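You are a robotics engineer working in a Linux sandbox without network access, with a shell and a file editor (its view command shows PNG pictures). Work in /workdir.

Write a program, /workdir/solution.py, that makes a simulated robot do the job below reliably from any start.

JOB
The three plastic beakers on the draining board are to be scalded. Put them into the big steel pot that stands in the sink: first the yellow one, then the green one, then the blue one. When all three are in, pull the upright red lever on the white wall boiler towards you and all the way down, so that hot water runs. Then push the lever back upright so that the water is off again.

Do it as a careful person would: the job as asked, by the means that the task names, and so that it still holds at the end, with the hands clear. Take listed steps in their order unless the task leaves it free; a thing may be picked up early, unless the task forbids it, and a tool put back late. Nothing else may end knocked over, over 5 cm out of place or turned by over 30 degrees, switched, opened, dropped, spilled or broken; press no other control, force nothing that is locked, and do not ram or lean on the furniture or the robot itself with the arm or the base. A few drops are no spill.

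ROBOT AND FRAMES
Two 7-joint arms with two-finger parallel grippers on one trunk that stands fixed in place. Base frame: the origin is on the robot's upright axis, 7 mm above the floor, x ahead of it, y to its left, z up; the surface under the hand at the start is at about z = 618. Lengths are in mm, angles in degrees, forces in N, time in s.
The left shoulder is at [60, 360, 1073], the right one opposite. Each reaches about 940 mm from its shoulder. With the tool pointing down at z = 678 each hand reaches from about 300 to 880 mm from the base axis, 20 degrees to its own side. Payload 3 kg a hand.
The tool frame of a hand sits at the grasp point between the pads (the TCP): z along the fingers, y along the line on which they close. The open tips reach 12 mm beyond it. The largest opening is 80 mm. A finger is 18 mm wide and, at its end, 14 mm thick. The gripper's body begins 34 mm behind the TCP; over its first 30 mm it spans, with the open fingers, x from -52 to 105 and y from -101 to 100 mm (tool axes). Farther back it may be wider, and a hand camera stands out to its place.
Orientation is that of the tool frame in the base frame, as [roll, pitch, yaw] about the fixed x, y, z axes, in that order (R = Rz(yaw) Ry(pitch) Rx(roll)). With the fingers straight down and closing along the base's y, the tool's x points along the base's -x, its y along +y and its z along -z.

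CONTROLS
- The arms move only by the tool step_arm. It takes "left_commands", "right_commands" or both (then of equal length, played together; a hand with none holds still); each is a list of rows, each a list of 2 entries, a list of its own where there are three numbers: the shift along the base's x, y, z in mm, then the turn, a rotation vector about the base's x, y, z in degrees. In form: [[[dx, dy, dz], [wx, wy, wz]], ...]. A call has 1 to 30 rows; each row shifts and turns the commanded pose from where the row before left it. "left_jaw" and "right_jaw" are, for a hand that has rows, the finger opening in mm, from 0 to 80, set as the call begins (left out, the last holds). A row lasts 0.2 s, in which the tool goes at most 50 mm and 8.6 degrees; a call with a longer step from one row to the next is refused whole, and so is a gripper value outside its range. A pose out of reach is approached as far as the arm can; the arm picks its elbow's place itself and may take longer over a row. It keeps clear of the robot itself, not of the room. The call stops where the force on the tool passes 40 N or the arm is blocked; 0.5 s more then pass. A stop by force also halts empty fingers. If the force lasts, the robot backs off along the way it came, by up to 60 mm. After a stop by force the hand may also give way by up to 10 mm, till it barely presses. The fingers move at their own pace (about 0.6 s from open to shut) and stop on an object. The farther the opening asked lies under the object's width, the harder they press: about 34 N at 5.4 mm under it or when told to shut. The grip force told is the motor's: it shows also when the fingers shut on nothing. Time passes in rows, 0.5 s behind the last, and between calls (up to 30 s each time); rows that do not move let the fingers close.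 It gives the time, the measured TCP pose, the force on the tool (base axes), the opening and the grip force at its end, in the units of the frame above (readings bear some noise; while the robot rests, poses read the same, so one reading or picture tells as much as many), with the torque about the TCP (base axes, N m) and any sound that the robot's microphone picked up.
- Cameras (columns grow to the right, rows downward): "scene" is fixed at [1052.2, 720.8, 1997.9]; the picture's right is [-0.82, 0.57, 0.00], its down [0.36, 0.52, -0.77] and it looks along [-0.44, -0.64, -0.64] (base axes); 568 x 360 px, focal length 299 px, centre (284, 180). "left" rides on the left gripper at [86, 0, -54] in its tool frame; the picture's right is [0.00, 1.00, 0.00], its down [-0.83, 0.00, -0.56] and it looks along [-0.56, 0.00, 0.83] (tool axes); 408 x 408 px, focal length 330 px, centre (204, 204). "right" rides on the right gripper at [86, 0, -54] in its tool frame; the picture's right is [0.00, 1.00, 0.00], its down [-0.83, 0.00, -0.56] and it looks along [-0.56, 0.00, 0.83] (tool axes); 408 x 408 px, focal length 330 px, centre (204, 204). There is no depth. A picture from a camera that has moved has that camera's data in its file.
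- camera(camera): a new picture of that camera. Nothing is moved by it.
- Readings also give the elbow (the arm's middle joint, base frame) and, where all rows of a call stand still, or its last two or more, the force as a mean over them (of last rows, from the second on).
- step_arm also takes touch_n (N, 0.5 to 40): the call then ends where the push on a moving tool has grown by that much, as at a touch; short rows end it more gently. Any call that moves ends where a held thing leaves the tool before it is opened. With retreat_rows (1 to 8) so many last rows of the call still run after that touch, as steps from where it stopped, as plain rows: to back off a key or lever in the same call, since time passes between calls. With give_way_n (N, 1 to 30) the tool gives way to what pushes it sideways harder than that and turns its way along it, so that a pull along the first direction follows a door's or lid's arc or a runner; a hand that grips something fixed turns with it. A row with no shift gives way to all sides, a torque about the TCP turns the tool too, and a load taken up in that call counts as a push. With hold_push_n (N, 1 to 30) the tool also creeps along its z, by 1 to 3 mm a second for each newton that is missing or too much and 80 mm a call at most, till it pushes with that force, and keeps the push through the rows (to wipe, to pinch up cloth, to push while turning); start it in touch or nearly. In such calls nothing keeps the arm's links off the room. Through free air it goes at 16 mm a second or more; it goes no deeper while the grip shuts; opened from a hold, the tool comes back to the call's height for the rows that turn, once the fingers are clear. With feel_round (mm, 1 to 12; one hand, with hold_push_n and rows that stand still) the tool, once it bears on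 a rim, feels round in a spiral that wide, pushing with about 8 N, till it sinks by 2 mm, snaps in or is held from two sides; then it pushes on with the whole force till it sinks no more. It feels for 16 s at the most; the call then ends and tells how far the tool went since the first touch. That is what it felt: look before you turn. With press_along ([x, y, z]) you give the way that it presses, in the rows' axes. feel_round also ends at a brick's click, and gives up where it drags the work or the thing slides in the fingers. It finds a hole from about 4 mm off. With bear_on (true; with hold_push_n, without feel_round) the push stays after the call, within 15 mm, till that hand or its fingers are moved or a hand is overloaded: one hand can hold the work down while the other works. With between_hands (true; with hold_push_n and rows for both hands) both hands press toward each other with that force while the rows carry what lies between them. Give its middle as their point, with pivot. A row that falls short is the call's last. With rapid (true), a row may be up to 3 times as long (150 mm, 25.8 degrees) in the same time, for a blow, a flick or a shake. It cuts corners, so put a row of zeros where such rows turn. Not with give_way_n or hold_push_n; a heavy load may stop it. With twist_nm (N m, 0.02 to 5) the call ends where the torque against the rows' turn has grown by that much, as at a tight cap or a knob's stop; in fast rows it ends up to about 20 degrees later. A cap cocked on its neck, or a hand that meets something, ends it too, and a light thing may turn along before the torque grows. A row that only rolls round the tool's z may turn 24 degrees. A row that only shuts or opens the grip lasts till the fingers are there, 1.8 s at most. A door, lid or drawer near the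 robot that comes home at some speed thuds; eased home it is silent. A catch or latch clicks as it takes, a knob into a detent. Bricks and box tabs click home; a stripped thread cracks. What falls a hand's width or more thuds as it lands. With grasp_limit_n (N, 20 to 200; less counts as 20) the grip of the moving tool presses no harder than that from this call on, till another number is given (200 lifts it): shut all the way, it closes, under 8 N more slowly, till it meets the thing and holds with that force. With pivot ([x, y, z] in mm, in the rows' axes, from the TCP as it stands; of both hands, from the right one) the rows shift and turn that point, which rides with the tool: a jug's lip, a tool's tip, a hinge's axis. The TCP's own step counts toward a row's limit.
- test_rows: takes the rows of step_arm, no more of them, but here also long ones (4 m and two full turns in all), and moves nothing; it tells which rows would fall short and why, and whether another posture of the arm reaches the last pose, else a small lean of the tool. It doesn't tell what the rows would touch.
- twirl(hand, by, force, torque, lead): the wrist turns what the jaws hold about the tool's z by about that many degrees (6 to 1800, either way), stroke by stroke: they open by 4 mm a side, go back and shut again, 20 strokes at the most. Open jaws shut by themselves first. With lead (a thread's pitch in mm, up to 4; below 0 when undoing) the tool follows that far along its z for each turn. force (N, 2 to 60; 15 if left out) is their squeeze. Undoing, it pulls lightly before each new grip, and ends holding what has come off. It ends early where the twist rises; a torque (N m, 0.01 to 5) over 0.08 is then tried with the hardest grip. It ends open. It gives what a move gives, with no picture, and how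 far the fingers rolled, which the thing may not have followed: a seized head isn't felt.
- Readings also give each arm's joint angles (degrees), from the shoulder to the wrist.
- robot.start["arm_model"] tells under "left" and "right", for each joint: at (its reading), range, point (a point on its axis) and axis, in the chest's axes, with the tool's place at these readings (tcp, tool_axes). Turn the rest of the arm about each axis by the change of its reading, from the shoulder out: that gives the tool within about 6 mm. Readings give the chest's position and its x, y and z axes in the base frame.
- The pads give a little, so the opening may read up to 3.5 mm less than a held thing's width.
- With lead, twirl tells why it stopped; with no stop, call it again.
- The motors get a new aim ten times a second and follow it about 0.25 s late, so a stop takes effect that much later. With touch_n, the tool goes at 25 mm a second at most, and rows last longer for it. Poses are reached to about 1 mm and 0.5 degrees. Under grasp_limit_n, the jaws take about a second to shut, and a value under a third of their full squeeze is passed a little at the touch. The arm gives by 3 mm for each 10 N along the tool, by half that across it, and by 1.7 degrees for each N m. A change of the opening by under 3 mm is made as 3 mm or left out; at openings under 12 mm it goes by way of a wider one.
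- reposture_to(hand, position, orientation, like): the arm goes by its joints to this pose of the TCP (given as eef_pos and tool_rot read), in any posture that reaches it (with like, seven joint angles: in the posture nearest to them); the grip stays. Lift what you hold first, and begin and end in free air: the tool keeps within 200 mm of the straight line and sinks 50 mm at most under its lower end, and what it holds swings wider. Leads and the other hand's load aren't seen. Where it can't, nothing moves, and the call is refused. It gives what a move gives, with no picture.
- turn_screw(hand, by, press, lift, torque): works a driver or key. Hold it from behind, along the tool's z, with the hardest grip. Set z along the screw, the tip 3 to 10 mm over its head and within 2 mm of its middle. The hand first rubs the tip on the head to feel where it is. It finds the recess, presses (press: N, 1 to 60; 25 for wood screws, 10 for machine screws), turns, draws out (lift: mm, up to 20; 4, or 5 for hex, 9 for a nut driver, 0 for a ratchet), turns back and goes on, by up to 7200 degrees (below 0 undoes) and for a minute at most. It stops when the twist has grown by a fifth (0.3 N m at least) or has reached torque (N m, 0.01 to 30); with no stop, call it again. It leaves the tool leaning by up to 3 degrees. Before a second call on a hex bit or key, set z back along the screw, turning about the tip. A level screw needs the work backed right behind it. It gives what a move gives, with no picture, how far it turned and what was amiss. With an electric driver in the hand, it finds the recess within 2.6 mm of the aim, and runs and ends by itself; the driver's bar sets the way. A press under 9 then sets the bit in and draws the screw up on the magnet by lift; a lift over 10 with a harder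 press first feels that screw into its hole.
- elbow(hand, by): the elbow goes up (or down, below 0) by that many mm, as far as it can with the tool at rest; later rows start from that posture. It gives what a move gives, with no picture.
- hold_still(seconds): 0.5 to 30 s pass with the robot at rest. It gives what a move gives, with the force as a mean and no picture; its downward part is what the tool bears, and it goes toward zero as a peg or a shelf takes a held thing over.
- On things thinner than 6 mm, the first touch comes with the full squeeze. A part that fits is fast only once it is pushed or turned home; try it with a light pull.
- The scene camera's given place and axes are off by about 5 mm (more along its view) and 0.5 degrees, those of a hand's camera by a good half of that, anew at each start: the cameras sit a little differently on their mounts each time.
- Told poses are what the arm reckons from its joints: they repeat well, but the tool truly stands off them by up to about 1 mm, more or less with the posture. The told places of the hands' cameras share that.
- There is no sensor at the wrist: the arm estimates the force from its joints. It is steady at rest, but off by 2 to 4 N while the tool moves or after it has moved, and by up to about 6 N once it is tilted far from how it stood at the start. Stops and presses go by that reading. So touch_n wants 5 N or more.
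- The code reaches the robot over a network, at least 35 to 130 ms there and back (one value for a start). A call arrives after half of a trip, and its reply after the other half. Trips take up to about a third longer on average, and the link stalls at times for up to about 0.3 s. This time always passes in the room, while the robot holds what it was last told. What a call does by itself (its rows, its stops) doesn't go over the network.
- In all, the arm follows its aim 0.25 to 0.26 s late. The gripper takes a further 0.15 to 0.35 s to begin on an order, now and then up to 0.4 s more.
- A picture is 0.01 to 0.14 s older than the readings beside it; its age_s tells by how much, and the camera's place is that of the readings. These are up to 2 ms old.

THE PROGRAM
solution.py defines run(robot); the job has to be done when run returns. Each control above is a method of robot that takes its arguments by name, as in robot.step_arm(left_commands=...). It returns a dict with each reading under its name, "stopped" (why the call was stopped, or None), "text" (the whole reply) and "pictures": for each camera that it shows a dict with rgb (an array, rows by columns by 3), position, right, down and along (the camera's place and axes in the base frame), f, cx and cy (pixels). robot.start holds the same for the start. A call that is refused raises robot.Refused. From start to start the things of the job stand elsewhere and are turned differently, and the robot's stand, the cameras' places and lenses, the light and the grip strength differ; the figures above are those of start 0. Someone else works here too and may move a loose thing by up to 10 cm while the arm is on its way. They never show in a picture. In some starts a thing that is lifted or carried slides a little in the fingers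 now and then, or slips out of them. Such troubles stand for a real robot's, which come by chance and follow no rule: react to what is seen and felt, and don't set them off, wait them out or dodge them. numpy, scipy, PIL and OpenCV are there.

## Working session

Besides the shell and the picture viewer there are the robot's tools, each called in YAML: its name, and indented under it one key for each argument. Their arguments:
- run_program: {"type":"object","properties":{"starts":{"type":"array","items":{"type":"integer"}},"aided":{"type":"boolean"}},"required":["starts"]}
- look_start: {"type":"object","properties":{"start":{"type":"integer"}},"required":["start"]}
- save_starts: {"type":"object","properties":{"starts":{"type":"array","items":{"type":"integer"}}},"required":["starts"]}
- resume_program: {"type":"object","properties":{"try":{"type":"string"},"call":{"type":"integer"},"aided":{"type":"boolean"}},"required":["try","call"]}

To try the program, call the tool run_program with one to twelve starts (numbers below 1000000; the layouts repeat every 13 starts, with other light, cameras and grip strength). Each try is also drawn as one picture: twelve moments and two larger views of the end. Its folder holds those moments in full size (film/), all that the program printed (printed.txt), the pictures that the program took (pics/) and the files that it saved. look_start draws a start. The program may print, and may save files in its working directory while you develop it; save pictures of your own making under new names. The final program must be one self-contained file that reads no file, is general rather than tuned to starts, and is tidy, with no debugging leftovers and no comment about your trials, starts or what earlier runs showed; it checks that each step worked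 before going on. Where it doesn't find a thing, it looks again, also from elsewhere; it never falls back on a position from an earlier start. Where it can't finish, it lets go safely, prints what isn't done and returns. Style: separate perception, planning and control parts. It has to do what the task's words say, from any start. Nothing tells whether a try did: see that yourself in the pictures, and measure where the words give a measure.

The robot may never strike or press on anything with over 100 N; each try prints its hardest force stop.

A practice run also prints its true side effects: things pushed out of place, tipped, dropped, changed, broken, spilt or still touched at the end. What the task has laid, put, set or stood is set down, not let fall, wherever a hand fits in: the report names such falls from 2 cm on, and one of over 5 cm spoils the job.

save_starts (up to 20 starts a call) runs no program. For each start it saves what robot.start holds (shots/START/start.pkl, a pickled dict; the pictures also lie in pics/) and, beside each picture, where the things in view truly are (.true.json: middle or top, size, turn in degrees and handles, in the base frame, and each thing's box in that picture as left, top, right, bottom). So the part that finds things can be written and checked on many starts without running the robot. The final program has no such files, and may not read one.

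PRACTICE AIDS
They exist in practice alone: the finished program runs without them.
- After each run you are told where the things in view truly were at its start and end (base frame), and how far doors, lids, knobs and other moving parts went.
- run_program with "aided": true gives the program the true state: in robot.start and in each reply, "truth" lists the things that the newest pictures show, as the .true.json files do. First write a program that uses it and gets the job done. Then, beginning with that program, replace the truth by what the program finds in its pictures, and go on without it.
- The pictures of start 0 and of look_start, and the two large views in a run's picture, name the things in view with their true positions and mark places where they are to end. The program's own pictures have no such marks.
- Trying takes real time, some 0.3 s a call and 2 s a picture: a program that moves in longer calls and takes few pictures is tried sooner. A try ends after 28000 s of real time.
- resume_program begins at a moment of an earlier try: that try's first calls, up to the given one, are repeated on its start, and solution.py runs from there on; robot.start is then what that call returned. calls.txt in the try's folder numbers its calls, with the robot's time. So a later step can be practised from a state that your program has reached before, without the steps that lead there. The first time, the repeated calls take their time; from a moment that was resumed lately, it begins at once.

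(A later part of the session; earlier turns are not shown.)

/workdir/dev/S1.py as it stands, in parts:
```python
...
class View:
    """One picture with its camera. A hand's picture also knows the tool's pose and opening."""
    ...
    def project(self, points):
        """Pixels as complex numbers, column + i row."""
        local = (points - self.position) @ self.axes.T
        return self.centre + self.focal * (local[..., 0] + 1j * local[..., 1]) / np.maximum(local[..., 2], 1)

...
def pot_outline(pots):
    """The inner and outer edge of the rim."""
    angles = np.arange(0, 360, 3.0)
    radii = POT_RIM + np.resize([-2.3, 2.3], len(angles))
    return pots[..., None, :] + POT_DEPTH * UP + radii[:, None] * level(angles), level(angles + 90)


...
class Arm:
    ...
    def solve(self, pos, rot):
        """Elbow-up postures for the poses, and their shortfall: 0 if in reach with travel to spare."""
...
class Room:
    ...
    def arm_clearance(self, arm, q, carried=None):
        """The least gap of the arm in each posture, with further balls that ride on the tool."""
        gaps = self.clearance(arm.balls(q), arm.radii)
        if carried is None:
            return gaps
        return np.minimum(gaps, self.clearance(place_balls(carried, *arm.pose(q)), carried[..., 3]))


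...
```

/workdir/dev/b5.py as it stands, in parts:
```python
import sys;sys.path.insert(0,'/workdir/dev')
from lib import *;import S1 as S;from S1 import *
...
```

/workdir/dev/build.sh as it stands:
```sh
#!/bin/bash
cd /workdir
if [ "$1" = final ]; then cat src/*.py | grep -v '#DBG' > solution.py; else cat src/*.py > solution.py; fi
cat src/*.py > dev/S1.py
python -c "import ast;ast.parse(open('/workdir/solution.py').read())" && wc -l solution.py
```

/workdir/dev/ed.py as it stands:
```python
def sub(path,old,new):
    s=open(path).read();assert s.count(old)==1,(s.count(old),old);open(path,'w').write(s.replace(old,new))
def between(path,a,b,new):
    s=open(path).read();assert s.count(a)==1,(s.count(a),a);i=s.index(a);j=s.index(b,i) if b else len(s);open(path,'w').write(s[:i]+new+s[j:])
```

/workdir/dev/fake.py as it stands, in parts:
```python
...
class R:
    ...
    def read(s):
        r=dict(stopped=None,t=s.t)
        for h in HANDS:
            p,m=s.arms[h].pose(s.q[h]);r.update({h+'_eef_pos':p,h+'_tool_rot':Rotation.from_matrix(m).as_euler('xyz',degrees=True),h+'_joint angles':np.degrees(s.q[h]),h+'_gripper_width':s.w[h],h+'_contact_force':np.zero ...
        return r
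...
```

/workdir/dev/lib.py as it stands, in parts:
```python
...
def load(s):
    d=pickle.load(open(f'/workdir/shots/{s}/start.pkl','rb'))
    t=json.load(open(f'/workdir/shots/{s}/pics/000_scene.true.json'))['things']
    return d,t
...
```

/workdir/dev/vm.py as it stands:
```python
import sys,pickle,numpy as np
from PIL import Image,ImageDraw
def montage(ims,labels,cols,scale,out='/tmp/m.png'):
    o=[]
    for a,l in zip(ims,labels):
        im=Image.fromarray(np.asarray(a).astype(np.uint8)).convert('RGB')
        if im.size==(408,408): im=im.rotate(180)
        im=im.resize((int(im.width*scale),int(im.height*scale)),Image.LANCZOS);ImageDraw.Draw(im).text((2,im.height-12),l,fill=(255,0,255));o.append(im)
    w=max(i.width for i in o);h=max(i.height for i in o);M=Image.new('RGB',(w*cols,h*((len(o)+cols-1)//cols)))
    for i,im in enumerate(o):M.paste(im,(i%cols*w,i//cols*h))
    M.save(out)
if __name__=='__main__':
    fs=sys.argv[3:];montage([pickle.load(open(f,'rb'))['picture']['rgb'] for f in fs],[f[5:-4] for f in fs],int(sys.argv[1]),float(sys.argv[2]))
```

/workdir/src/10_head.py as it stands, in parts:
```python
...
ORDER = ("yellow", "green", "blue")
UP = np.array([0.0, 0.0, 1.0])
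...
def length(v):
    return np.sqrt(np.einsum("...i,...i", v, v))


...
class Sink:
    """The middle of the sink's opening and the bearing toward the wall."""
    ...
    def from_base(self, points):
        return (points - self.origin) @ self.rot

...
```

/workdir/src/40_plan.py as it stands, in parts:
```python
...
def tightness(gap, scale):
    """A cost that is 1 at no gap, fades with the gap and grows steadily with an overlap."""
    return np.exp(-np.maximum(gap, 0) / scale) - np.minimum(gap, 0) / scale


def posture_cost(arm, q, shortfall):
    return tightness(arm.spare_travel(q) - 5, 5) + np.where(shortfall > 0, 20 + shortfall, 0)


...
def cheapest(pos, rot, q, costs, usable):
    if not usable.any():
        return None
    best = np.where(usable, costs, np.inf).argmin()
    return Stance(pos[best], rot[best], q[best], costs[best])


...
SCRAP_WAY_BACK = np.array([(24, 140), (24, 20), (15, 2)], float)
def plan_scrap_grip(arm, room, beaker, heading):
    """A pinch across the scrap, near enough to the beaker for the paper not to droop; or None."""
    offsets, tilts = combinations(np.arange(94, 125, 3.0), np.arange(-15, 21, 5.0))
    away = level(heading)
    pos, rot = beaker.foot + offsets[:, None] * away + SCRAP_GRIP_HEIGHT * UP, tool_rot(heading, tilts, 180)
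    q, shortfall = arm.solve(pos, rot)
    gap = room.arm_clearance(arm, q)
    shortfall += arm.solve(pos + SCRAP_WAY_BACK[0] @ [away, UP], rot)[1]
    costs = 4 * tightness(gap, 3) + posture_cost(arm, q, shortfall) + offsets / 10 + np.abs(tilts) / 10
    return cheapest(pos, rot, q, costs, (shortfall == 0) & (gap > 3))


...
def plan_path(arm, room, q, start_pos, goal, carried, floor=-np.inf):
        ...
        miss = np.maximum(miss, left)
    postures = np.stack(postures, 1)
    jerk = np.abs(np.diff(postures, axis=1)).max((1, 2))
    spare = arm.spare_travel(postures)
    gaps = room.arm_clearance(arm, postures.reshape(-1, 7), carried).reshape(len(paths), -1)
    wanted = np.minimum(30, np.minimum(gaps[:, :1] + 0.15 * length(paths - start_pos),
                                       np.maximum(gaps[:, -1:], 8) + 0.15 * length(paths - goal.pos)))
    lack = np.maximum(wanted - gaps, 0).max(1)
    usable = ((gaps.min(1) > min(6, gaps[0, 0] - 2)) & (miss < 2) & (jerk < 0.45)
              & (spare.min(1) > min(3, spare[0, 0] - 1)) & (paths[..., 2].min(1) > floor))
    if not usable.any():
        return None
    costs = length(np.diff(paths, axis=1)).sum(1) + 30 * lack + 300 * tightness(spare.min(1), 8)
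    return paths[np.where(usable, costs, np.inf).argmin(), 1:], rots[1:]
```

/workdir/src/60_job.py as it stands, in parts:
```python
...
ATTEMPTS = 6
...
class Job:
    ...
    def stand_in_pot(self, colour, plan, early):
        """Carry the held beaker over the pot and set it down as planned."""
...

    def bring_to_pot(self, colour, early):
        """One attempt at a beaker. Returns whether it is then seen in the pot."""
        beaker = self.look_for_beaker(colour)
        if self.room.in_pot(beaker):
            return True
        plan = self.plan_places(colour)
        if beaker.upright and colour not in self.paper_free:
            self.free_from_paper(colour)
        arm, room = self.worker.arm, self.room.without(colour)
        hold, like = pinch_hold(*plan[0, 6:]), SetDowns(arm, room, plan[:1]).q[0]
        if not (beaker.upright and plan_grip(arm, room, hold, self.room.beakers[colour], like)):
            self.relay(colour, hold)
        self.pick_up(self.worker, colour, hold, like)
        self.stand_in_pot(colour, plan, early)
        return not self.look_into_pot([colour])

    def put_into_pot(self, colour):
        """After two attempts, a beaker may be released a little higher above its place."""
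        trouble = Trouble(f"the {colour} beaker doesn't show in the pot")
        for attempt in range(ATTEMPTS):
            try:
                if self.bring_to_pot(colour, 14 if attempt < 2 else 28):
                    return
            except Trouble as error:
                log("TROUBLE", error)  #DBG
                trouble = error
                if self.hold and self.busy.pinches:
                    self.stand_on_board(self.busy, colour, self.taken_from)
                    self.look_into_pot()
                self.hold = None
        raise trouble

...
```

```bash
cd /workdir && sed -n '/def free_from_paper/,/def unhook/p' src/60_job.py; for d in runs/03[34]_*; do echo $(basename $d) $(grep -E "^   paper|^found" $d/printed.txt | awk '{if($1=="found") printf "| %s ",substr($2,1,1); else printf "%d:%s ",$2,$3}'); done; python dev/vm.py 3 1.4 runs/034_start106/v17.pkl runs/034_start106/v18.pkl runs/034_start106/v09.pkl
```

```text
    def free_from_paper(self, colour):
        """Paper that touches a beaker's foot may have caught on it and would be carried into the pot."""
        sink, foot = self.room.sink, self.room.beakers[colour].foot
        hand = self.nearest_hand(foot)

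        def find_paper():
            if length(self.see_again(views[-1:], colour)) > 15:
                raise Trouble(f"the {colour} beaker doesn't keep still")
            hide_beakers(views[-1], self.room.beakers.values())
            heading, support = fit_scrap(views, self.room.beakers[colour], sink)
            log("   paper", heading - sink.heading, support)  #DBG
            grip = support > 0.35 and plan_scrap_grip(hand.arm, self.room_for(hand), self.room.beakers[colour], heading)
            return grip, np.array([level(heading), UP]), support

        headings = sink.heading + np.array([90, 70, 110, 55, 40, -90, -65, -40, 0])
        views = self.look_at(hand, foot + 60 * level(sink.heading), (340, 390, 300, 460), (60, 52, 68), headings)
        views = views or self.look_at(hand, foot, *BEAKER_VIEWS)
        grip, axes, _ = find_paper()
        if grip:
            self.travel(hand, stance_at(hand.arm, grip.pos + SCRAP_WAY_BACK[0] @ axes, grip.rot))
            views.append(hand.look())
            grip, axes, support = find_paper()
            if grip and support > 0.48:
                self.unhook(hand, grip, axes)
                self.paper_free.add(colour)
                self.see_again([hand.look()], colour)
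        self.paper_free.add(colour)

    @staticmethod
    def unhook(hand, grip, axes):
033_start101 | y 9:0.06 | g 0:0.82 0:0.82 | b 151:0.16
033_start102 | y 8:0.32 | g 360:0.75 359:0.74 | b 38:0.11
033_start103 | y 55:0.44 | g 0:0.85 0:0.77 | b 252:0.23
033_start26 | y 129:0.19 | g 0:0.86 0:0.83 | b 243:0.05
033_start27 | y 122:0.11 | g 0:0.86 -1:0.81 | b 217:0.2
033_start82 | y 124:0.04 | g 0:0.86 -1:0.82 | b 214:0.21
034_start104 | y 44:0.09 | g 0:0.79 358:0.77 | b 241:0.18
034_start105 | y 123:0.03 | g 0:0.85 0:0.81 | b 217:0.2
034_start106 | y 7:0.28 | g 0:0.89 -1:0.81 | b 21:0.46 | b 21:0.41 | b 20:0.42 | b 22:0.43 | b 21:0.45 | b 21:0.44
034_start107 | y 120:0.09 | g 360:0.89 359:0.86 | b 35:0.16
034_start108 | y 45:0.04 | g 0:0.8 358:0.78 | b 212:0.21
034_start109 | y 7:0.34 | g 360:0.73 358:0.71 | b 215:0.18
034_start110 | y 9:0.24 | g 0:0.9 -1:0.86 | b 210:0.2
034_start111 | y 44:0.05 | g 0:0.77 0:0.75 | b 35:0.2
034_start112 | y 369:0.24 | g 361:0.75 359:0.72 | b 382:0.22
034_start113 | y 9:0.1 | g 360:0.86 358:0.84 | b 38:0.17
```

View /tmp/m.png

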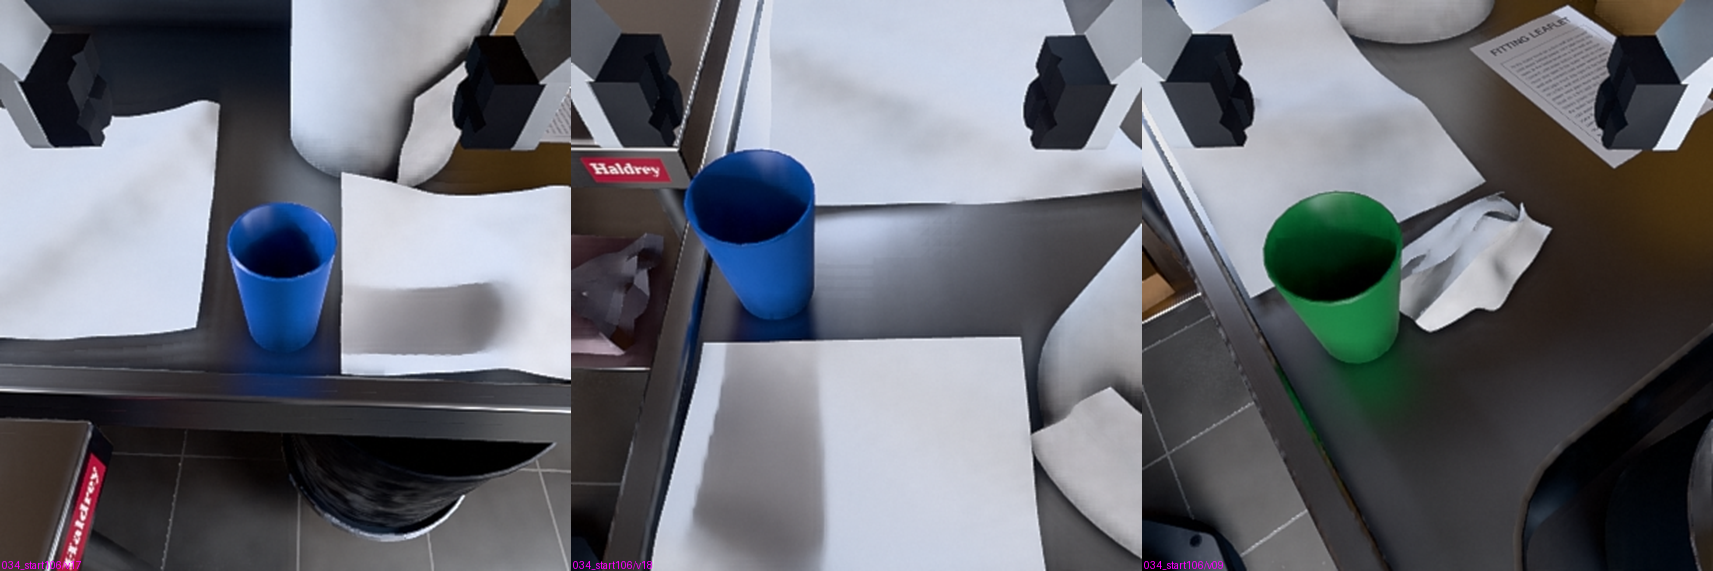

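```bash
cd /workdir && python - <<'E'
import sys;sys.path.insert(0,'dev')
from ed import *
f='src/40_plan.py'
sub(f,"""    shortfall += arm.solve(pos + SCRAP_WAY_BACK[0] @ [away, UP], rot)[1]
    costs = 4 * tightness(gap, 3) + posture_cost(arm, q, shortfall) + offsets / 10 + np.abs(tilts) / 10
    return cheapest(pos, rot, q, costs, (shortfall == 0) & (gap > 3))
""","""    q_above, short_above = arm.solve(pos + SCRAP_WAY_BACK[0] @ [away, UP], rot)
    costs = 4 * tightness(gap, 3) + posture_cost(arm, q, shortfall) + offsets / 10 + np.abs(tilts) / 10
    usable = (shortfall + short_above == 0) & (gap > 3) & (room.arm_clearance(arm, q_above) > 12)
    return cheapest(pos, rot, q, costs, usable)
""")
sub(f,"""    usable = ((gaps.min(1) > min(6, gaps[0, 0] - 2)) & (miss < 2) & (jerk < 0.45)
""","""    least = np.minimum(gaps[:, 0] - 2, np.clip(gaps[:, -1] - 3, 2, 6))
    usable = ((gaps.min(1) > least) & (miss < 2) & (jerk < 0.45)
""")
f='src/60_job.py'
sub(f,"support > 0.48","support > 0.52")
sub(f,'''    def bring_to_pot(self, colour, early):
        """One attempt at a beaker. Returns whether it is then seen in the pot."""
''','''    def bring_to_pot(self, colour, strict):
        """One attempt at a beaker. Returns whether it is then seen in the pot.

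        Unless strict, paper is left alone and the beaker may be released a little higher.
        """
''')
sub(f,"if beaker.upright and colour not in self.paper_free:","if strict and beaker.upright and colour not in self.paper_free:")
sub(f,"self.stand_in_pot(colour, plan, early)","self.stand_in_pot(colour, plan, 14 if strict else 28)")
sub(f,'''        """After two attempts, a beaker may be released a little higher above its place."""
''','')
sub(f,"self.bring_to_pot(colour, 14 if attempt < 2 else 28)","self.bring_to_pot(colour, strict=attempt < ATTEMPTS / 2)")
E
dev/build.sh; python - <<'E'
import glob,re,numpy as np
for f in sorted(glob.glob('/workdir/runs/0[23][0-9]_*/printed.txt')):
    t=open(f).read();m=re.search(r'^first.*',t,re.M)
    if not m: continue
    out=[]
    for c in ('yellow','green','blue'):
        a=re.search(r"'%s': array\(\[(.*?)\]"%c,m.group(0));b=re.search(r'found %s \[(.*?)\]'%c,t)
        if a and b:
            d=np.array(b.group(1).split(),float)[:2]-np.array(a.group(1).split(','),float)[:2]
            if np.linalg.norm(d)>20: out.append((c,d.round().tolist()))
    if out:print(f.split('/')[-2],out)
E
```

```text
1817 solution.py
021_start3 [('blue', [-25.0, -27.0])]
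028_start3 [('blue', [-25.0, -27.0])]
029_start23 [('green', [16.0, 14.0])]
033_start82 [('blue', [9.0, 30.0])]
034_start105 [('blue', [15.0, -14.0])]
034_start112 [('yellow', [-21.0, -4.0]), ('green', [-25.0, -9.0])]
```

```bash
cd /workdir && for d in runs/*; do x=$(grep "again" $d/printed.txt 2>/dev/null | grep shift | sed 's/.*shift//' | tr -d '[]' | awk '{d=sqrt($1*$1+$2*$2); if(d>10) printf "%d ",d}'); [ -n "$x" ] && echo $d $x; done; grep -l "left the tool" runs/*/printed.txt; grep -E "found yellow|again|^first" runs/034_start112/printed.txt | head -5 | cut -c1-200
```

```text
runs/029_start14 14 13
runs/033_start102 10
runs/034_start107 11
runs/028_start5/printed.txt
runs/029_start82/printed.txt
first right [ 324.2 -823.5  636.6] Sink(origin=array([ 289.9, -900. ,  897.1]), heading=-40.871378688922334) {'yellow': array([ 300.1, -542.9,  897.1]), 'green': array([ 370.2, -431.4,  897.1]), 'blue
found yellow [ 279.2 -547.3  938.3] True
   again [ 281.4 -549.2  938.3] shift [ 2.2 -1.9  0. ]
   again [ 282.7 -549.8  938.3] shift [ 1.3 -0.7  0. ]
   again [ 346.8 -442.   938.3] shift [ 1.3 -2.   0. ]
```

run_program:
  starts: [106,114,115,116,117,118,119,120]

```text
start 106: the program ran to its end; ended at 366 s after 169 calls; force stops 0; side effects: none; picture: runs/035_start106/film.png
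truly, at the start (base frame, mm): beaker middle [665.0, -106.0, 943.0], turned 6.0 degrees; stock pot top [885.0, -287.0, 633.0], turned 6.0 degrees; beaker middle [631.0, 16.0, 944.0], turned 6.0 degrees; beaker middle [579.0, 433.0, 943.0], turned -177.0 degrees; boiler tap middle [857.0, -209.0, 1485.0], turned to 0.0 degrees (shut 0.0, open 60.0); wiper paper roll middle [856.0, 372.0, 996.0], turned 6.0 degrees; torn paper towel middle [660.0, 235.0, 900.0], its own corners [[572.0, 68.0, 901.0], [781.0, 88.0, 895.0], [747.0, 399.0, 921.0], [539.0, 382.0, 896.0]], 100% lying open
truly, at the end (base frame, mm): beaker middle [904.0, -234.0, 681.0], turned -26.0 degrees; stock pot top [885.0, -287.0, 633.0], turned 6.0 degrees; beaker middle [898.0, -332.0, 684.0], turned 1.0 degrees; beaker middle [828.0, -274.0, 682.0], turned 132.0 degrees; boiler tap middle [857.0, -209.0, 1485.0], turned to 0.0 degrees (shut 0.0, open 60.0)
truly, parts that move: boiler tap turns from 0 (shut) to 60 (open) degrees: 0 at the start, 0 to 60 on the way, 0 at the end; pot sink mixer spout turns from -80 (shut) to 80 (open) degrees: -18 at the start, -18 to -18 on the way, -18 at the end; pot sink cold tap turns from 0 (shut) to 120 (open) degrees: 0 at the start, 0 to 0 on the way, 0 at the end; carton flap turns from 0 (shut) to 170 (open) degrees: 12 at the start, 12 to 12 on the way, 12 at the end; boiler power key slides from 0 (shut) to 2 (open) mm: -0 at the start, -0 to -0 on the way, -0 at the end; boiler stop valve turns from 0 (shut) to 90 (open) degrees: 90 at the start, 90 to 90 on the way, 90 at the end

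start 114: the program ran to its end; ended at 323 s after 164 calls; force stops 0; side effects: none; picture: runs/035_start114/film.png
truly, at the start (base frame, mm): beaker middle [639.0, -151.0, 945.0], turned 5.0 degrees; stock pot top [855.0, -338.0, 634.0], turned 5.0 degrees; beaker middle [609.0, -28.0, 945.0], turned 4.0 degrees; beaker middle [673.0, 417.0, 945.0], turned -5.0 degrees; boiler tap middle [829.0, -260.0, 1487.0], turned to 0.0 degrees (shut 0.0, open 60.0); wiper paper roll middle [845.0, 322.0, 997.0], turned 5.0 degrees; torn paper towel middle [644.0, 190.0, 902.0], its own corners [[552.0, 26.0, 903.0], [761.0, 40.0, 896.0], [736.0, 352.0, 923.0], [528.0, 340.0, 897.0]], 100% lying open
truly, at the end (base frame, mm): beaker middle [884.0, -383.0, 686.0], turned -58.0 degrees; stock pot top [855.0, -338.0, 634.0], turned 5.0 degrees; beaker middle [873.0, -293.0, 683.0], turned -49.0 degrees; beaker middle [801.0, -358.0, 684.0], turned -60.0 degrees; boiler tap middle [829.0, -260.0, 1487.0], turned to 0.0 degrees (shut 0.0, open 60.0)
truly, parts that move: boiler tap turns from 0 (shut) to 60 (open) degrees: 0 at the start, 0 to 60 on the way, 0 at the end; pot sink hot tap turns from 0 (shut) to 120 (open) degrees: 0 at the start, 0 to 0 on the way, 0 at the end; pot sink mixer spout turns from -80 (shut) to 80 (open) degrees: -18 at the start, -18 to -18 on the way, -18 at the end; carton flap turns from 0 (shut) to 170 (open) degrees: 4 at the start, 4 to 4 on the way, 4 at the end; carton flap turns from 0 (shut) to 170 (open) degrees: 4 at the start, 4 to 4 on the way, 4 at the end; carton flap turns from 0 (shut) to 170 (open) degrees: 12 at the start, 12 to 12 on the way, 12 at the end; carton flap turns from 0 (shut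) to 170 (open) degrees: 16 at the start, 16 to 16 on the way, 16 at the end; carton flap turns from 0 (shut) to 170 (open) degrees: 6 at the start, 6 to 6 on the way, 6 at the end

start 115: the program ran to its end; ended at 319 s after 162 calls; force stops 0; side effects: none; picture: runs/035_start115/film.png
truly, at the start (base frame, mm): beaker middle [594.0, -258.0, 936.0], turned -5.0 degrees; stock pot top [775.0, -479.0, 626.0], turned -5.0 degrees; beaker middle [586.0, -132.0, 937.0], turned -5.0 degrees; beaker middle [709.0, 301.0, 936.0], turned 15.0 degrees; boiler tap middle [762.0, -397.0, 1478.0], turned to 0.0 degrees (shut 0.0, open 60.0); boiler power key middle [837.0, -467.0, 1448.0], slid to -0.0 (shut 0.0, open 2.0); pot sink mixer spout middle [951.0, -441.0, 1261.0], turned to -18.0 degrees (shut -80.0, open 80.0)
truly, at the end (base frame, mm): beaker middle [799.0, -529.0, 678.0], turned -84.0 degrees; stock pot top [775.0, -479.0, 626.0], turned -5.0 degrees; beaker middle [723.0, -473.0, 675.0], turned -31.0 degrees; beaker middle [822.0, -438.0, 675.0], turned -61.0 degrees; boiler tap middle [762.0, -397.0, 1478.0], turned to 0.0 degrees (shut 0.0, open 60.0)
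truly, parts that move: boiler tap turns from 0 (shut) to 60 (open) degrees: 0 at the start, 0 to 60 on the way, 0 at the end; boiler power key slides from 0 (shut) to 2 (open) mm: -0 at the start, -0 to -0 on the way, -0 at the end; pot sink mixer spout turns from -80 (shut) to 80 (open) degrees: -18 at the start, -18 to -18 on the way, -18 at the end; pot sink hot tap turns from 0 (shut) to 120 (open) degrees: 0 at the start, 0 to 0 on the way, 0 at the end; pot sink cold tap turns from 0 (shut) to 120 (open) degrees: 0 at the start, 0 to 0 on the way, 0 at the end; carton flap turns from 0 (shut) to 170 (open) degrees: 4 at the start, 4 to 28 on the way, 4 at the end; carton flap turns from 0 (shut) to 170 (open) degrees: 4 at the start, 4 to 4 on the way, 4 at the end; carton flap turns from 0 (shut) to 170 (open) degrees: 6 at the start, 6 to 6 on the way, 6 at the end

start 116: the program ran to its end; ended at 359 s after 172 calls; force stops 0; side effects: none; picture: runs/035_start116/film.png
truly, at the start (base frame, mm): beaker middle [577.0, -96.0, 938.0], turned 2.0 degrees; stock pot top [783.0, -292.0, 628.0], turned 2.0 degrees; beaker middle [552.0, 29.0, 939.0], turned 2.0 degrees; beaker middle [527.0, 470.0, 938.0], turned 163.0 degrees; boiler tap middle [761.0, -212.0, 1480.0], turned to 0.0 degrees (shut 0.0, open 60.0); boiler power key middle [844.0, -272.0, 1450.0], slid to -0.0 (shut 0.0, open 2.0); wiper paper roll middle [803.0, 368.0, 991.0], turned 2.0 degrees; pot sink mixer spout middle [953.0, -232.0, 1263.0], turned to -18.0 degrees (shut -80.0, open 80.0); torn paper towel middle [597.0, 245.0, 895.0], its own corners [[497.0, 85.0, 896.0], [706.0, 90.0, 890.0], [695.0, 403.0, 916.0], [487.0, 401.0, 891.0]], 100% lying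 open
truly, at the end (base frame, mm): beaker middle [831.0, -311.0, 679.0], turned -20.0 degrees; beaker middle [741.0, -327.0, 679.0], turned -21.0 degrees; beaker middle [755.0, -240.0, 676.0], turned 74.0 degrees; boiler tap middle [761.0, -212.0, 1480.0], turned to 0.0 degrees (shut 0.0, open 60.0)
truly, parts that move: boiler tap turns from 0 (shut) to 60 (open) degrees: 0 at the start, 0 to 60 on the way, 0 at the end; boiler power key slides from 0 (shut) to 2 (open) mm: -0 at the start, -0 to -0 on the way, -0 at the end; pot sink mixer spout turns from -80 (shut) to 80 (open) degrees: -18 at the start, -18 to -18 on the way, -18 at the end; pot sink hot tap turns from 0 (shut) to 120 (open) degrees: 0 at the start, 0 to 0 on the way, 0 at the end; pot sink cold tap turns from 0 (shut) to 120 (open) degrees: 0 at the start, 0 to 0 on the way, 0 at the end; carton flap turns from 0 (shut) to 170 (open) degrees: 4 at the start, 4 to 10 on the way, 4 at the end; carton flap turns from 0 (shut) to 170 (open) degrees: 4 at the start, 4 to 4 on the way, 4 at the end; carton flap turns from 0 (shut) to 170 (open) degrees: 12 at the start, 12 to 12 on the way, 12 at the end

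start 117: the program ran to its end; ended at 322 s after 165 calls; force stops 0; side effects: none; picture: runs/035_start117/film.png
truly, at the start (base frame, mm): beaker middle [612.0, -166.0, 943.0], turned -1.0 degrees; stock pot top [809.0, -373.0, 632.0], turned -1.0 degrees; beaker middle [594.0, -41.0, 943.0], turned -1.0 degrees; beaker middle [608.0, 387.0, 943.0], turned -73.0 degrees; boiler tap middle [790.0, -292.0, 1484.0], turned to 0.0 degrees (shut 0.0, open 60.0); pot sink mixer spout middle [981.0, -321.0, 1267.0], turned to -18.0 degrees (shut -80.0, open 80.0); wiper paper roll middle [861.0, 285.0, 995.0], turned -1.0 degrees
truly, at the end (base frame, mm): beaker middle [840.0, -316.0, 680.0], turned -25.0 degrees; beaker middle [764.0, -357.0, 681.0], turned -20.0 degrees; beaker middle [818.0, -423.0, 684.0], turned -146.0 degrees; boiler tap middle [790.0, -292.0, 1484.0], turned to 0.0 degrees (shut 0.0, open 60.0)
truly, parts that move: boiler tap turns from 0 (shut) to 60 (open) degrees: 0 at the start, 0 to 60 on the way, 0 at the end; pot sink mixer spout turns from -80 (shut) to 80 (open) degrees: -18 at the start, -18 to -18 on the way, -18 at the end; pot sink hot tap turns from 0 (shut) to 120 (open) degrees: 0 at the start, 0 to 0 on the way, 0 at the end; pot sink cold tap turns from 0 (shut) to 120 (open) degrees: 0 at the start, 0 to 0 on the way, 0 at the end; carton flap turns from 0 (shut) to 170 (open) degrees: 4 at the start, 4 to 4 on the way, 4 at the end; carton flap turns from 0 (shut) to 170 (open) degrees: 4 at the start, 4 to 4 on the way, 4 at the end; boiler stop valve turns from 0 (shut) to 90 (open) degrees: 90 at the start, 90 to 90 on the way, 90 at the end; carton flap turns from 0 (shut) to 170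 (open) degrees: 12 at the start, 12 to 12 on the way, 12 at the end

start 118: the program ran to its end; ended at 346 s after 172 calls; force stops 0; side effects: none; picture: runs/035_start118/film.png
truly, at the start (base frame, mm): beaker middle [596.0, -5.0, 949.0], turned 4.0 degrees; stock pot top [809.0, -195.0, 638.0], turned 4.0 degrees; beaker middle [568.0, 118.0, 949.0], turned 4.0 degrees; beaker middle [623.0, 555.0, 949.0], turned -179.0 degrees; boiler tap middle [784.0, -116.0, 1491.0], turned to 0.0 degrees (shut 0.0, open 60.0); boiler power key middle [869.0, -173.0, 1461.0], slid to -0.0 (shut 0.0, open 2.0); wiper paper roll middle [807.0, 465.0, 1001.0], turned 4.0 degrees; torn paper towel middle [605.0, 336.0, 906.0], its own corners [[510.0, 173.0, 907.0], [720.0, 185.0, 900.0], [699.0, 497.0, 927.0], [491.0, 488.0, 901.0]], 100% lying open
truly, at the end (base frame, mm): beaker middle [848.0, -226.0, 690.0], turned -64.0 degrees; stock pot top [809.0, -195.0, 638.0], turned 4.0 degrees; beaker middle [837.0, -137.0, 686.0], turned -44.0 degrees; beaker middle [758.0, -207.0, 688.0], turned 121.0 degrees; boiler tap middle [784.0, -116.0, 1491.0], turned to 0.1 degrees (shut 0.0, open 60.0)
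truly, parts that move: boiler tap turns from 0 (shut) to 60 (open) degrees: 0 at the start, 0 to 60 on the way, 0.1 at the end; boiler power key slides from 0 (shut) to 2 (open) mm: -0 at the start, -0 to -0 on the way, -0 at the end; pot sink mixer spout turns from -80 (shut) to 80 (open) degrees: -18 at the start, -18 to -18 on the way, -18 at the end; pot sink hot tap turns from 0 (shut) to 120 (open) degrees: 0 at the start, 0 to 0 on the way, 0 at the end; pot sink cold tap turns from 0 (shut) to 120 (open) degrees: 0 at the start, 0 to 0 on the way, 0 at the end; carton flap turns from 0 (shut) to 170 (open) degrees: 4 at the start, 4 to 28 on the way, 28 at the end; carton flap turns from 0 (shut) to 170 (open) degrees: 4 at the start, 4 to 4 on the way, 4 at the end; carton flap turns from 0 (shut) to 170 (open) degrees: 12 at the start, 12 to 12 on the way, 12 at the end

start 119: the program ran to its end; ended at 367 s after 170 calls; force stops 0; side effects: none; picture: runs/035_start119/film.png
truly, at the start (base frame, mm): beaker middle [665.0, -106.0, 935.0], turned 6.0 degrees; stock pot top [885.0, -287.0, 625.0], turned 6.0 degrees; beaker middle [631.0, 16.0, 936.0], turned 6.0 degrees; beaker middle [579.0, 433.0, 935.0], turned -177.0 degrees; boiler tap middle [857.0, -209.0, 1477.0], turned to 0.0 degrees (shut 0.0, open 60.0); wiper paper roll middle [856.0, 372.0, 988.0], turned 6.0 degrees; torn paper towel middle [660.0, 235.0, 892.0], its own corners [[572.0, 68.0, 893.0], [781.0, 88.0, 887.0], [747.0, 399.0, 913.0], [539.0, 382.0, 888.0]], 100% lying open
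truly, at the end (base frame, mm): beaker middle [904.0, -233.0, 673.0], turned 33.0 degrees; stock pot top [885.0, -287.0, 625.0], turned 6.0 degrees; beaker middle [928.0, -311.0, 676.0], turned -42.0 degrees; beaker middle [844.0, -310.0, 675.0], turned 122.0 degrees; boiler tap middle [857.0, -209.0, 1477.0], turned to 0.0 degrees (shut 0.0, open 60.0)
truly, parts that move: boiler tap turns from 0 (shut) to 60 (open) degrees: 0 at the start, 0 to 60 on the way, 0 at the end; pot sink mixer spout turns from -80 (shut) to 80 (open) degrees: -18 at the start, -18 to -18 on the way, -18 at the end; pot sink cold tap turns from 0 (shut) to 120 (open) degrees: 0 at the start, 0 to 0 on the way, 0 at the end; carton flap turns from 0 (shut) to 170 (open) degrees: 12 at the start, 12 to 12 on the way, 12 at the end; boiler power key slides from 0 (shut) to 2 (open) mm: -0 at the start, -0 to -0 on the way, -0 at the end; boiler stop valve turns from 0 (shut) to 90 (open) degrees: 90 at the start, 90 to 90 on the way, 90 at the end

start 120: the program ran to its end; ended at 329 s after 165 calls; force stops 0; side effects: none; picture: runs/035_start120/film.png
truly, at the start (base frame, mm): beaker middle [646.0, -219.0, 944.0], turned -4.0 degrees; stock pot top [830.0, -437.0, 633.0], turned -4.0 degrees; beaker middle [635.0, -93.0, 944.0], turned -4.0 degrees; beaker middle [739.0, 344.0, 944.0], turned 20.0 degrees; boiler tap middle [816.0, -355.0, 1486.0], turned to 0.0 degrees (shut 0.0, open 60.0); pot sink mixer spout middle [1005.0, -396.0, 1269.0], turned to -18.0 degrees (shut -80.0, open 80.0)
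truly, at the end (base frame, mm): beaker middle [833.0, -369.0, 681.0], turned -6.0 degrees; beaker middle [782.0, -439.0, 683.0], turned -61.0 degrees; beaker middle [879.0, -440.0, 684.0], turned -26.0 degrees; boiler tap middle [816.0, -355.0, 1486.0], turned to 0.0 degrees (shut 0.0, open 60.0)
truly, parts that move: boiler tap turns from 0 (shut) to 60 (open) degrees: 0 at the start, 0 to 60 on the way, 0 at the end; pot sink mixer spout turns from -80 (shut) to 80 (open) degrees: -18 at the start, -18 to -18 on the way, -18 at the end; pot sink hot tap turns from 0 (shut) to 120 (open) degrees: 0 at the start, 0 to 0 on the way, 0 at the end; pot sink cold tap turns from 0 (shut) to 120 (open) degrees: 0 at the start, 0 to 0 on the way, 0 at the end; carton flap turns from 0 (shut) to 170 (open) degrees: 4 at the start, 4 to 28 on the way, 4 at the end; carton flap turns from 0 (shut) to 170 (open) degrees: 4 at the start, 4 to 4 on the way, 4 at the end; carton flap turns from 0 (shut) to 170 (open) degrees: 12 at the start, 12 to 12 on the way, 12 at the end; carton flap turns from 0 (shut) to 170 (open) degrees: 16 at the start, 16 to 16 on the way, 16 at the end
```

```bash
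cd /workdir && cat > dev/sum.sh <<'E'
#!/bin/bash
# sum.sh RUN : notable log lines
for d in /workdir/runs/$1_start*; do echo "== $(basename $d): plans $(grep -E '^   plan' $d/printed.txt | awk '{printf "%s ",$2}') down $(grep -E '^   down' $d/printed.txt | sed 's/\].*//' | awk '{printf "%s ",$NF}') hold $(grep -E "^   hold" $d/printed.txt | sed 's/\].*//' | awk '{printf "%s ",$NF}') paper $(grep -E "^   paper" $d/printed.txt | awk '{printf "%s ",$3}') shifts $(grep again $d/printed.txt | sed 's/.*shift//' | tr -d '[]' | awk '{d=sqrt($1*$1+$2*$2); if(d>8) printf "%d ",d}')"
grep -E 'TROUBLE|Not done|no path|refused|Traceback|Error|^pull|blocked|left the tool|passed its' $d/printed.txt | cut -c1-150 | head -8; done
E
dev/sum.sh 035
```

```text
== 035_start106: plans 1.9 2.0 1.4  down -2.6 -1.4 3. -5.5  hold 2.8 2.8 -2.4 3.6  paper 0.29 0.89 0.82 0.42  shifts 
== 035_start114: plans 0.7 0.5 0.3  down 0.7 -0.7 4.1 -0.  hold 1. 0.5 -3.9 0.8  paper 0.1 0.79 0.75 0.13  shifts 12 
== 035_start115: plans 0.4 0.3 0.2  down 2.1 -1.1 -2.2 -1.1  hold -0.6 1.3 2.7 1.3  paper 0.08 0.79 0.75 0.2  shifts 
== 035_start116: plans 0.4 0.3 0.1  down 1.6 2.2 0.2 -1.4  hold -0.4 -0.6 -0. 0.7  paper 0.05 0.87 0.81 0.16  shifts 
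== 035_start117: plans 0.4 0.3 0.2  down -1.6 -2.6 0.5 3.1  hold 2.3 3.5 0.4 -1.1  paper 0.03 0.84 0.81 0.15  shifts 
== 035_start118: plans 0.5 0.3 0.1  down 2.6 -1.5 -1.5 -0.6  hold -0. 0.4 1.6 3.5  paper 0.04 0.9 0.86 0.2  shifts 
== 035_start119: plans 1.9 1.6 0.5  down -4.5 -2. -1.9 -2.9  hold 3. 3.9 2.8 5.2  paper 0.08 0.9 0.83 0.26  shifts 
== 035_start120: plans 0.5 0.3 0.1  down -1.5 -0.7 -0.8 0.9  hold 0.4 0.5 2.9 1.3  paper 0.33 0.75 0.72 0.12  shifts 
```

```bash
cd /workdir && cat > dev/moved.py <<'E'
import glob,re,sys,numpy as np
sys.path.insert(0,'/workdir/dev');from S1 import *
for f in sorted(glob.glob('/workdir/runs/%s_*/printed.txt'%sys.argv[1])):
    t=open(f).read();m=re.search(r'^survey \[(.*?)\] Sink\(origin=array\(\[(.*?)\]\), heading=(.*?)\)',t,re.M)
    if not m: continue
    sink=Sink(np.array(m.group(2).split(','),float),float(m.group(3).replace('np.float64(','')));out=[]
    for c,ref in (('yellow',(-218,270)),('green',(-238,394)),('blue',(-195,827))):
        for b in re.findall(r'found %s \[(.*?)\]'%c,t)[:1]:
            d=sink.from_base(np.array(b.split(),float))[:2]-ref
            if abs(d[1])>16 or abs(d[0])>(62 if c=='blue' else 10): out.append((c,d.round().tolist()))
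    P=np.array([x.split() for x in re.findall(r'^   pot \[(.*?)\]',t,re.M)],float)
    d=length(sink.from_base(P)[:,:2]-[-20,72]).max()
    if d>10:out.append(('pot',round(d)))
    if out:print(f.split('/')[-2],out)
E
python dev/moved.py '0*'; grep -B6 -A6 "left the tool" runs/028_start5/printed.txt | cut -c1-160; ls runs | tr '\n' ' '
```

```text
028_start3 [('yellow', [-15.0, 4.0]), ('green', [-15.0, 4.0]), ('pot', 11)]
029_start23 [('pot', 39)]
029_start27 [('pot', 40)]
029_start82 [('pot', 36)]
033_start101 [('pot', 23)]
033_start27 [('pot', 38)]
033_start82 [('pot', 38)]
034_start105 [('pot', 40)]
034_start108 [('pot', 25)]
green 1 1 7
   elbow [ 48.8  23.9 -24.   79.2  14.2  78.2  98. ] want [ 30.1  22.3   0.   79.5   4.5  77.2 103.4] got [ 30.5  22.2  -0.3  79.5   4.6  77.2 103.3] [-0.3  0.1
green -1 1 8
[{'name': 'paper scrap', 'centre': [698.0, -87.0, 910.0], 'corners': [[761.0, -56.0, 898.0], [632.0, -56.0, 898.0], [636.0, -113.0, 916.0], [766.0, -112.0, 913.
   scrap grip right [94.   2.1 15. ] [ -5.    0.2 -56.8]
   elbow [   1.5   39.8   30.7   67.4  -16.9   82.  -148.6] want [  21.4   36.3    0.    67.8    2.    80.5 -157.5] got [  21.8   36.3   -0.7   67.9    2.4   80
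   stop: stopped in row 1 (right hand): the held thing left the tool; the comma [699.9 -90.3 912.6] [2.2 1.2 0.2] 2.2
found green [607.2 -86.1 947.7] True
   elbow [  9.8 -39.  -18.3 118.1 -11.   98.9  13.7] want [-20.1 -36.1  -0.  118.5   0.6  97.4   0. ] got [-20.5 -36.    0.1 118.4   0.7  97.4  -0.1] [ 0.3 -0.4
found blue [712.5 333.1 947.7] True
   elbow [ 4.8 35.4  9.7 52.6 -1.6 92.  98.5] want [10.3 35.3  0.  52.3  4.  92.1 96.3] got [ 8.6 35.3  3.  52.4  2.4 92.  96.9] [-0.1 -0.4  0.3]
blue 1 1 12
   elbow [-16.3  33.9  20.2  63.2 -15.3  84.5 -91.7] want [ -3.4  32.6  -0.   63.4  -4.2  83.5 -96.7] got [ -3.9  32.5   0.7  63.6  -4.5  83.5 -96.4] [-0.2  0.4
006_start0 007_start0 008_start0 009_start0 010_start0 011_start0 012_start0 013_start0 014_start0 015_start0 016_start0 017_start0 018_start0 019_start0 020_start0 021_start1 021_start11 021_start14 021_start15 021_start26 021_start3 022_start0 023_start0 024_start0 025_start0 026_start0 027_start0 028_start0 028_start15 028_start2 028_start27 028_start3 028_start5 028_start8 028_start84 029_start0 029_start14 029_start2 029_start23 029_start27 029_start82 030_start82 031_start23 032_start23 033_start101 033_start102 033_start103 033_start26 033_start27 033_start82 034_start104 034_start105 034_start106 034_start107 034_start108 034_start109 034_start110 034_start111 034_start112 034_start113 035_start106 035_start114 035_start115 035_start116 035_start117 035_start118 035_start119 035_start120 
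```

```bash
cd /workdir && for r in 033_start101 034_start108; do echo $r; grep -E "^   pot|survey|plan|down|stop|in pot" runs/$r/printed.txt | cut -c1-150; done
```

```text
033_start101
   pot [ 853.1 -331.7  635.3] 0.73 2.0
survey [ 853.1 -331.7  635.3] Sink(origin=array([ 881.9, -404.9,  895.8]), heading=4.447888219591379)
plan 0.7 [ 21.8  59.9 112.3   3.7  -1.6  -1.4   1.    9.5]
   pot [ 854.3 -336.8  635.3] 0.81 0.29
   plan 0.7 [ 21.2  58.9 115.7   3.2  -1.5  -1.2   1.    9.5] gap [13.7] [   1.9   74.1    0.2   50.6   17.8   53.5 -124.3]
   down [ 0.5 -0.1 -4.5] [2.7 1.  2.2] 5.5
   pot [ 853.4 -332.1  635.2] 0.72 1.0
   in pot {'yellow': (array([10.9, 58.7,  0.1]), True)}
plan 0.4 [ 51.  -17.5 -72.9   0.4  -2.9  -1.8  -1.   10.1]
   pot [ 874.  -349.6  635.2] 0.58 0.37
   plan 1.0 [ 47.  -14.8 -78.9  -1.7  -5.4  -2.4  -1.    7.7] gap [12.1] [  0.8  80.6  -0.2  41.2 -11.1  47.3  86.7]
   stop: stopped in row 8 (right hand): the force on the tool changed by as muc [ 882.6 -368.3  725. ] [ 1.2  1.2 -0.4] 3.4
   down [ 0.8 -0.5 -1.3] [ 1.2  1.2 -0.4] 3.4
   pot [ 853.4 -332.4  634.9] 0.72 1.0
   in pot {'yellow': (array([11.4, 59.1,  0.4]), True), 'green': (array([ 66.8, -31.1,   0.4]), True)}
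plan 0.1 [ -21.   -40.7 -169.9    0.     0.    -6.4   -1.     2.6]
   down [ 0.7  0.5 -3. ] [-0.3  0.8  5. ] 5.3
   pot [ 855.2 -333.9  634.7] 0.76 0.39
   plan 0.1 [ -23.   -39.7 -171.6    0.     0.    -7.3   -1.     1.3] gap [15.4] [   2.3   72.3   -0.2   52.3   -5.    58.1 -183.4]
   stop: stopped in row 8 (right hand): the force on the tool changed by as muc [ 828.2 -342.4  728.6] [ 1.3  1.1 -0.6] 4.8
   down [ 0.6  0.1 -1.4] [ 1.3  1.1 -0.6] 4.8
   pot [ 853.4 -332.2  634.7] 0.73 1.0
   in pot {'yellow': (array([11.9, 59.7,  0.6]), True), 'green': (array([ 67. , -30.2,   0.6]), True), 'blue': (array([-21.8, -36.7,   0.6]), True)}
   pot [ 853.2 -331.6  634.7] 0.74 1.0
   in pot {'yellow': (array([10.9, 58.7,  0.6]), True), 'green': (array([ 67.2, -30.4,   0.6]), True), 'blue': (array([-21.9, -36.8,   0.6]), True)}
034_start108
   pot [ 773.4 -330.8  626. ] 0.74 2.0
survey [ 773.4 -330.8  626. ] Sink(origin=array([ 794.3, -403.9,  886.5]), heading=-1.1407889682695318)
plan 0.4 [-54.4  -8.5 148.5  -0.    0.2  -4.6  -1.   14.8]
   pot [ 773.6 -334.3  626.1] 0.87 0.3
   plan 0.4 [-55.6  -7.9 147.5  -0.1   0.9  -4.1  -1.   12.9] gap [14.9] [   2.6   61.3    0.3   73.9    4.7   59.9 -147.6]
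   stop: stopped in row 7 (right hand): the force on the tool changed by as muc [ 736.4 -314.8  716.4] [ 0.1 -0.5  0.2] 5.0
   down [0.3 0.5 0.8] [ 0.1 -0.5  0.2] 5.0
   pot [ 772.1 -332.   626.2] 0.75 1.0
   in pot {'yellow': (array([-60.9,  -2. ,  -0.2]), True)}
plan 0.2 [13.3 47.4 25.5  0.4 -0.1 -2.8 -1.   6.7]
   pot [ 773.1 -332.7  626.2] 0.77 0.35
   plan 0.2 [11.1 46.2 26.2 -0.3  0.7 -2.8 -1.   5.9] gap [15.8] [  2.4  63.2   0.3  75.4  12.9  36.7 -33.7]
   stop: stopped in row 5 (right hand): the force on the tool changed by as muc [ 799.6 -314.2  714.4] [0.4 0.1 0.4] 2.8
   down [ 0.3 -0.   4.4] [0.4 0.1 0.4] 2.8
   pot [ 773.4 -331.9  626.2] 0.77 1.0
   in pot {'yellow': (array([-61.5,  -1.9,  -0.2]), True), 'green': (array([12.4, 49.7, -0.2]), True)}
plan 0.1 [ 41.7 -30.7 -79.5  -0.   -0.   -5.9  -1.    8.9]
   stop: stopped in row 8 (left hand): the force on the tool changed by as much [581.1 -40.6 977. ] [-0.2  3.3  0.2] 2.8
   down [-0.6  0.4 -0.2] [-0.2  3.3  0.2] 2.8
   pot [ 791.  -351.7  626.2] 0.56 0.38
   plan 0.1 [ 44.6 -16.3 -73.1  -0.3  -0.2  -1.2  -1.    5.2] gap [16.8] [ -0.3  62.2  -0.3  77.2 -13.5  33.3  83.5]
   stop: stopped in row 6 (right hand): the force on the tool changed by as muc [ 805.2 -376.3  717.8] [-2.1 -0.5  0.7] 5.0
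   down [-0.   0.5  1.5] [-2.1 -0.5  0.7] 5.0
   pot [ 774.  -331.7  626. ] 0.75 1.0
   in pot {'yellow': (array([-61.2,  -2.2,   0. ]), True), 'green': (array([12.7, 49.6,  0. ]), True), 'blue': (array([ 61.2, -36. ,   0. ]), True)}
   pot [ 773.9 -331.6  626.1] 0.77 1.0
   in pot {'yellow': (array([-61. ,  -1.8,  -0.1]), True), 'green': (array([12.7, 49.7, -0.1]), True), 'blue': (array([ 61.5, -35.7,  -0.1]), True)}
```

```bash
cd /workdir && cat dev/t4.py | head -12; cat > dev/h1.py <<'E'
import sys,glob,re;sys.path.insert(0,'/workdir/dev')
from lib import *;from S1 import *
def V(f):
    d=pickle.load(open(f,'rb'));return View(d['picture'],d['tool'],d['opening'],d['mount']),d
def hovers(pat):
  for r in sorted(glob.glob('/workdir/runs/'+pat)):
    t=open(r+'/printed.txt').read()
    P=[np.array(x.split(),float) for x,c,s in re.findall(r'^   pot \[(.*?)\] (\S+) (\S+)',t,re.M) if 0.9<float(s)<1.1]
    pot=np.median(P[-3:],0)
    fs=[f for f in sorted(glob.glob(r+'/v*.pkl'))]
    k=0
    for f in fs:
        d=pickle.load(open(f,'rb'))
        if d['opening']<12 and length((d['tool'][0]-pot)[:2])<120:
            yield f,pot,ORDER[min(k,2)];k+=1
if __name__=='__main__':
  ims=[]
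  for pat,i,bad in (('033_start101',1,[874.,-349.6,635.2]),('034_start108',2,[791.,-351.7,626.2]),('033_start101',0,[854.3,-336.8,635.3])):
    f,pot,c=list(hovers(pat))[i];v,d=V(f);im=cv2.resize(d['picture']['rgb'],None,fx=1.5,fy=1.5);im=(255*(im/255.)**0.7).astype(np.uint8)
    for p,col in ((pot,(0,255,0)),(np.array(bad),(255,0,0))):
        for z in v.project(pot_outline(p)[0]):cv2.circle(im,(int(z.real*1.5),int(z.imag*1.5)),1,col,-1)
    ims.append(im[::-1,::-1])
  Image.fromarray(np.hstack(ims)).save('/tmp/m.png')
E
python dev/h1.py
```

```text
import sys,glob;sys.path.insert(0,'/workdir/dev')
from lib import *;import S1 as S;from vm import montage
def V(f):
    k=pickle.load(open(f,'rb'));return S.View(k['picture'],k['tool'],k['opening'],k['mount'])
if __name__=='__main__':
  for s in (0,2,3,5,8,15,27,84):
    r=f'runs/028_start{s}';o,h,B=pickle.load(open(r+'/room.pkl','rb'));fs=sorted(glob.glob(r+'/v*.pkl'))[-11:];out=f'{s:2d}'
    for c,sets in (('yellow',([1],[2])),('green',([4],[5],[4,6],[6],[7])),('blue',([9],[10]))):
        out+=' |'
        for ii in sets:
            vs=[V(fs[i]) for i in ii];[S.hide_beakers(v,map(S.Beaker,B.values())) for v in vs];b,sup=S.fit_scrap(vs,S.Beaker(B[c]),S.Sink(o,h))
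            out+=f' {sup:.2f}({(b-h+180)%360-180:.0f})'
```

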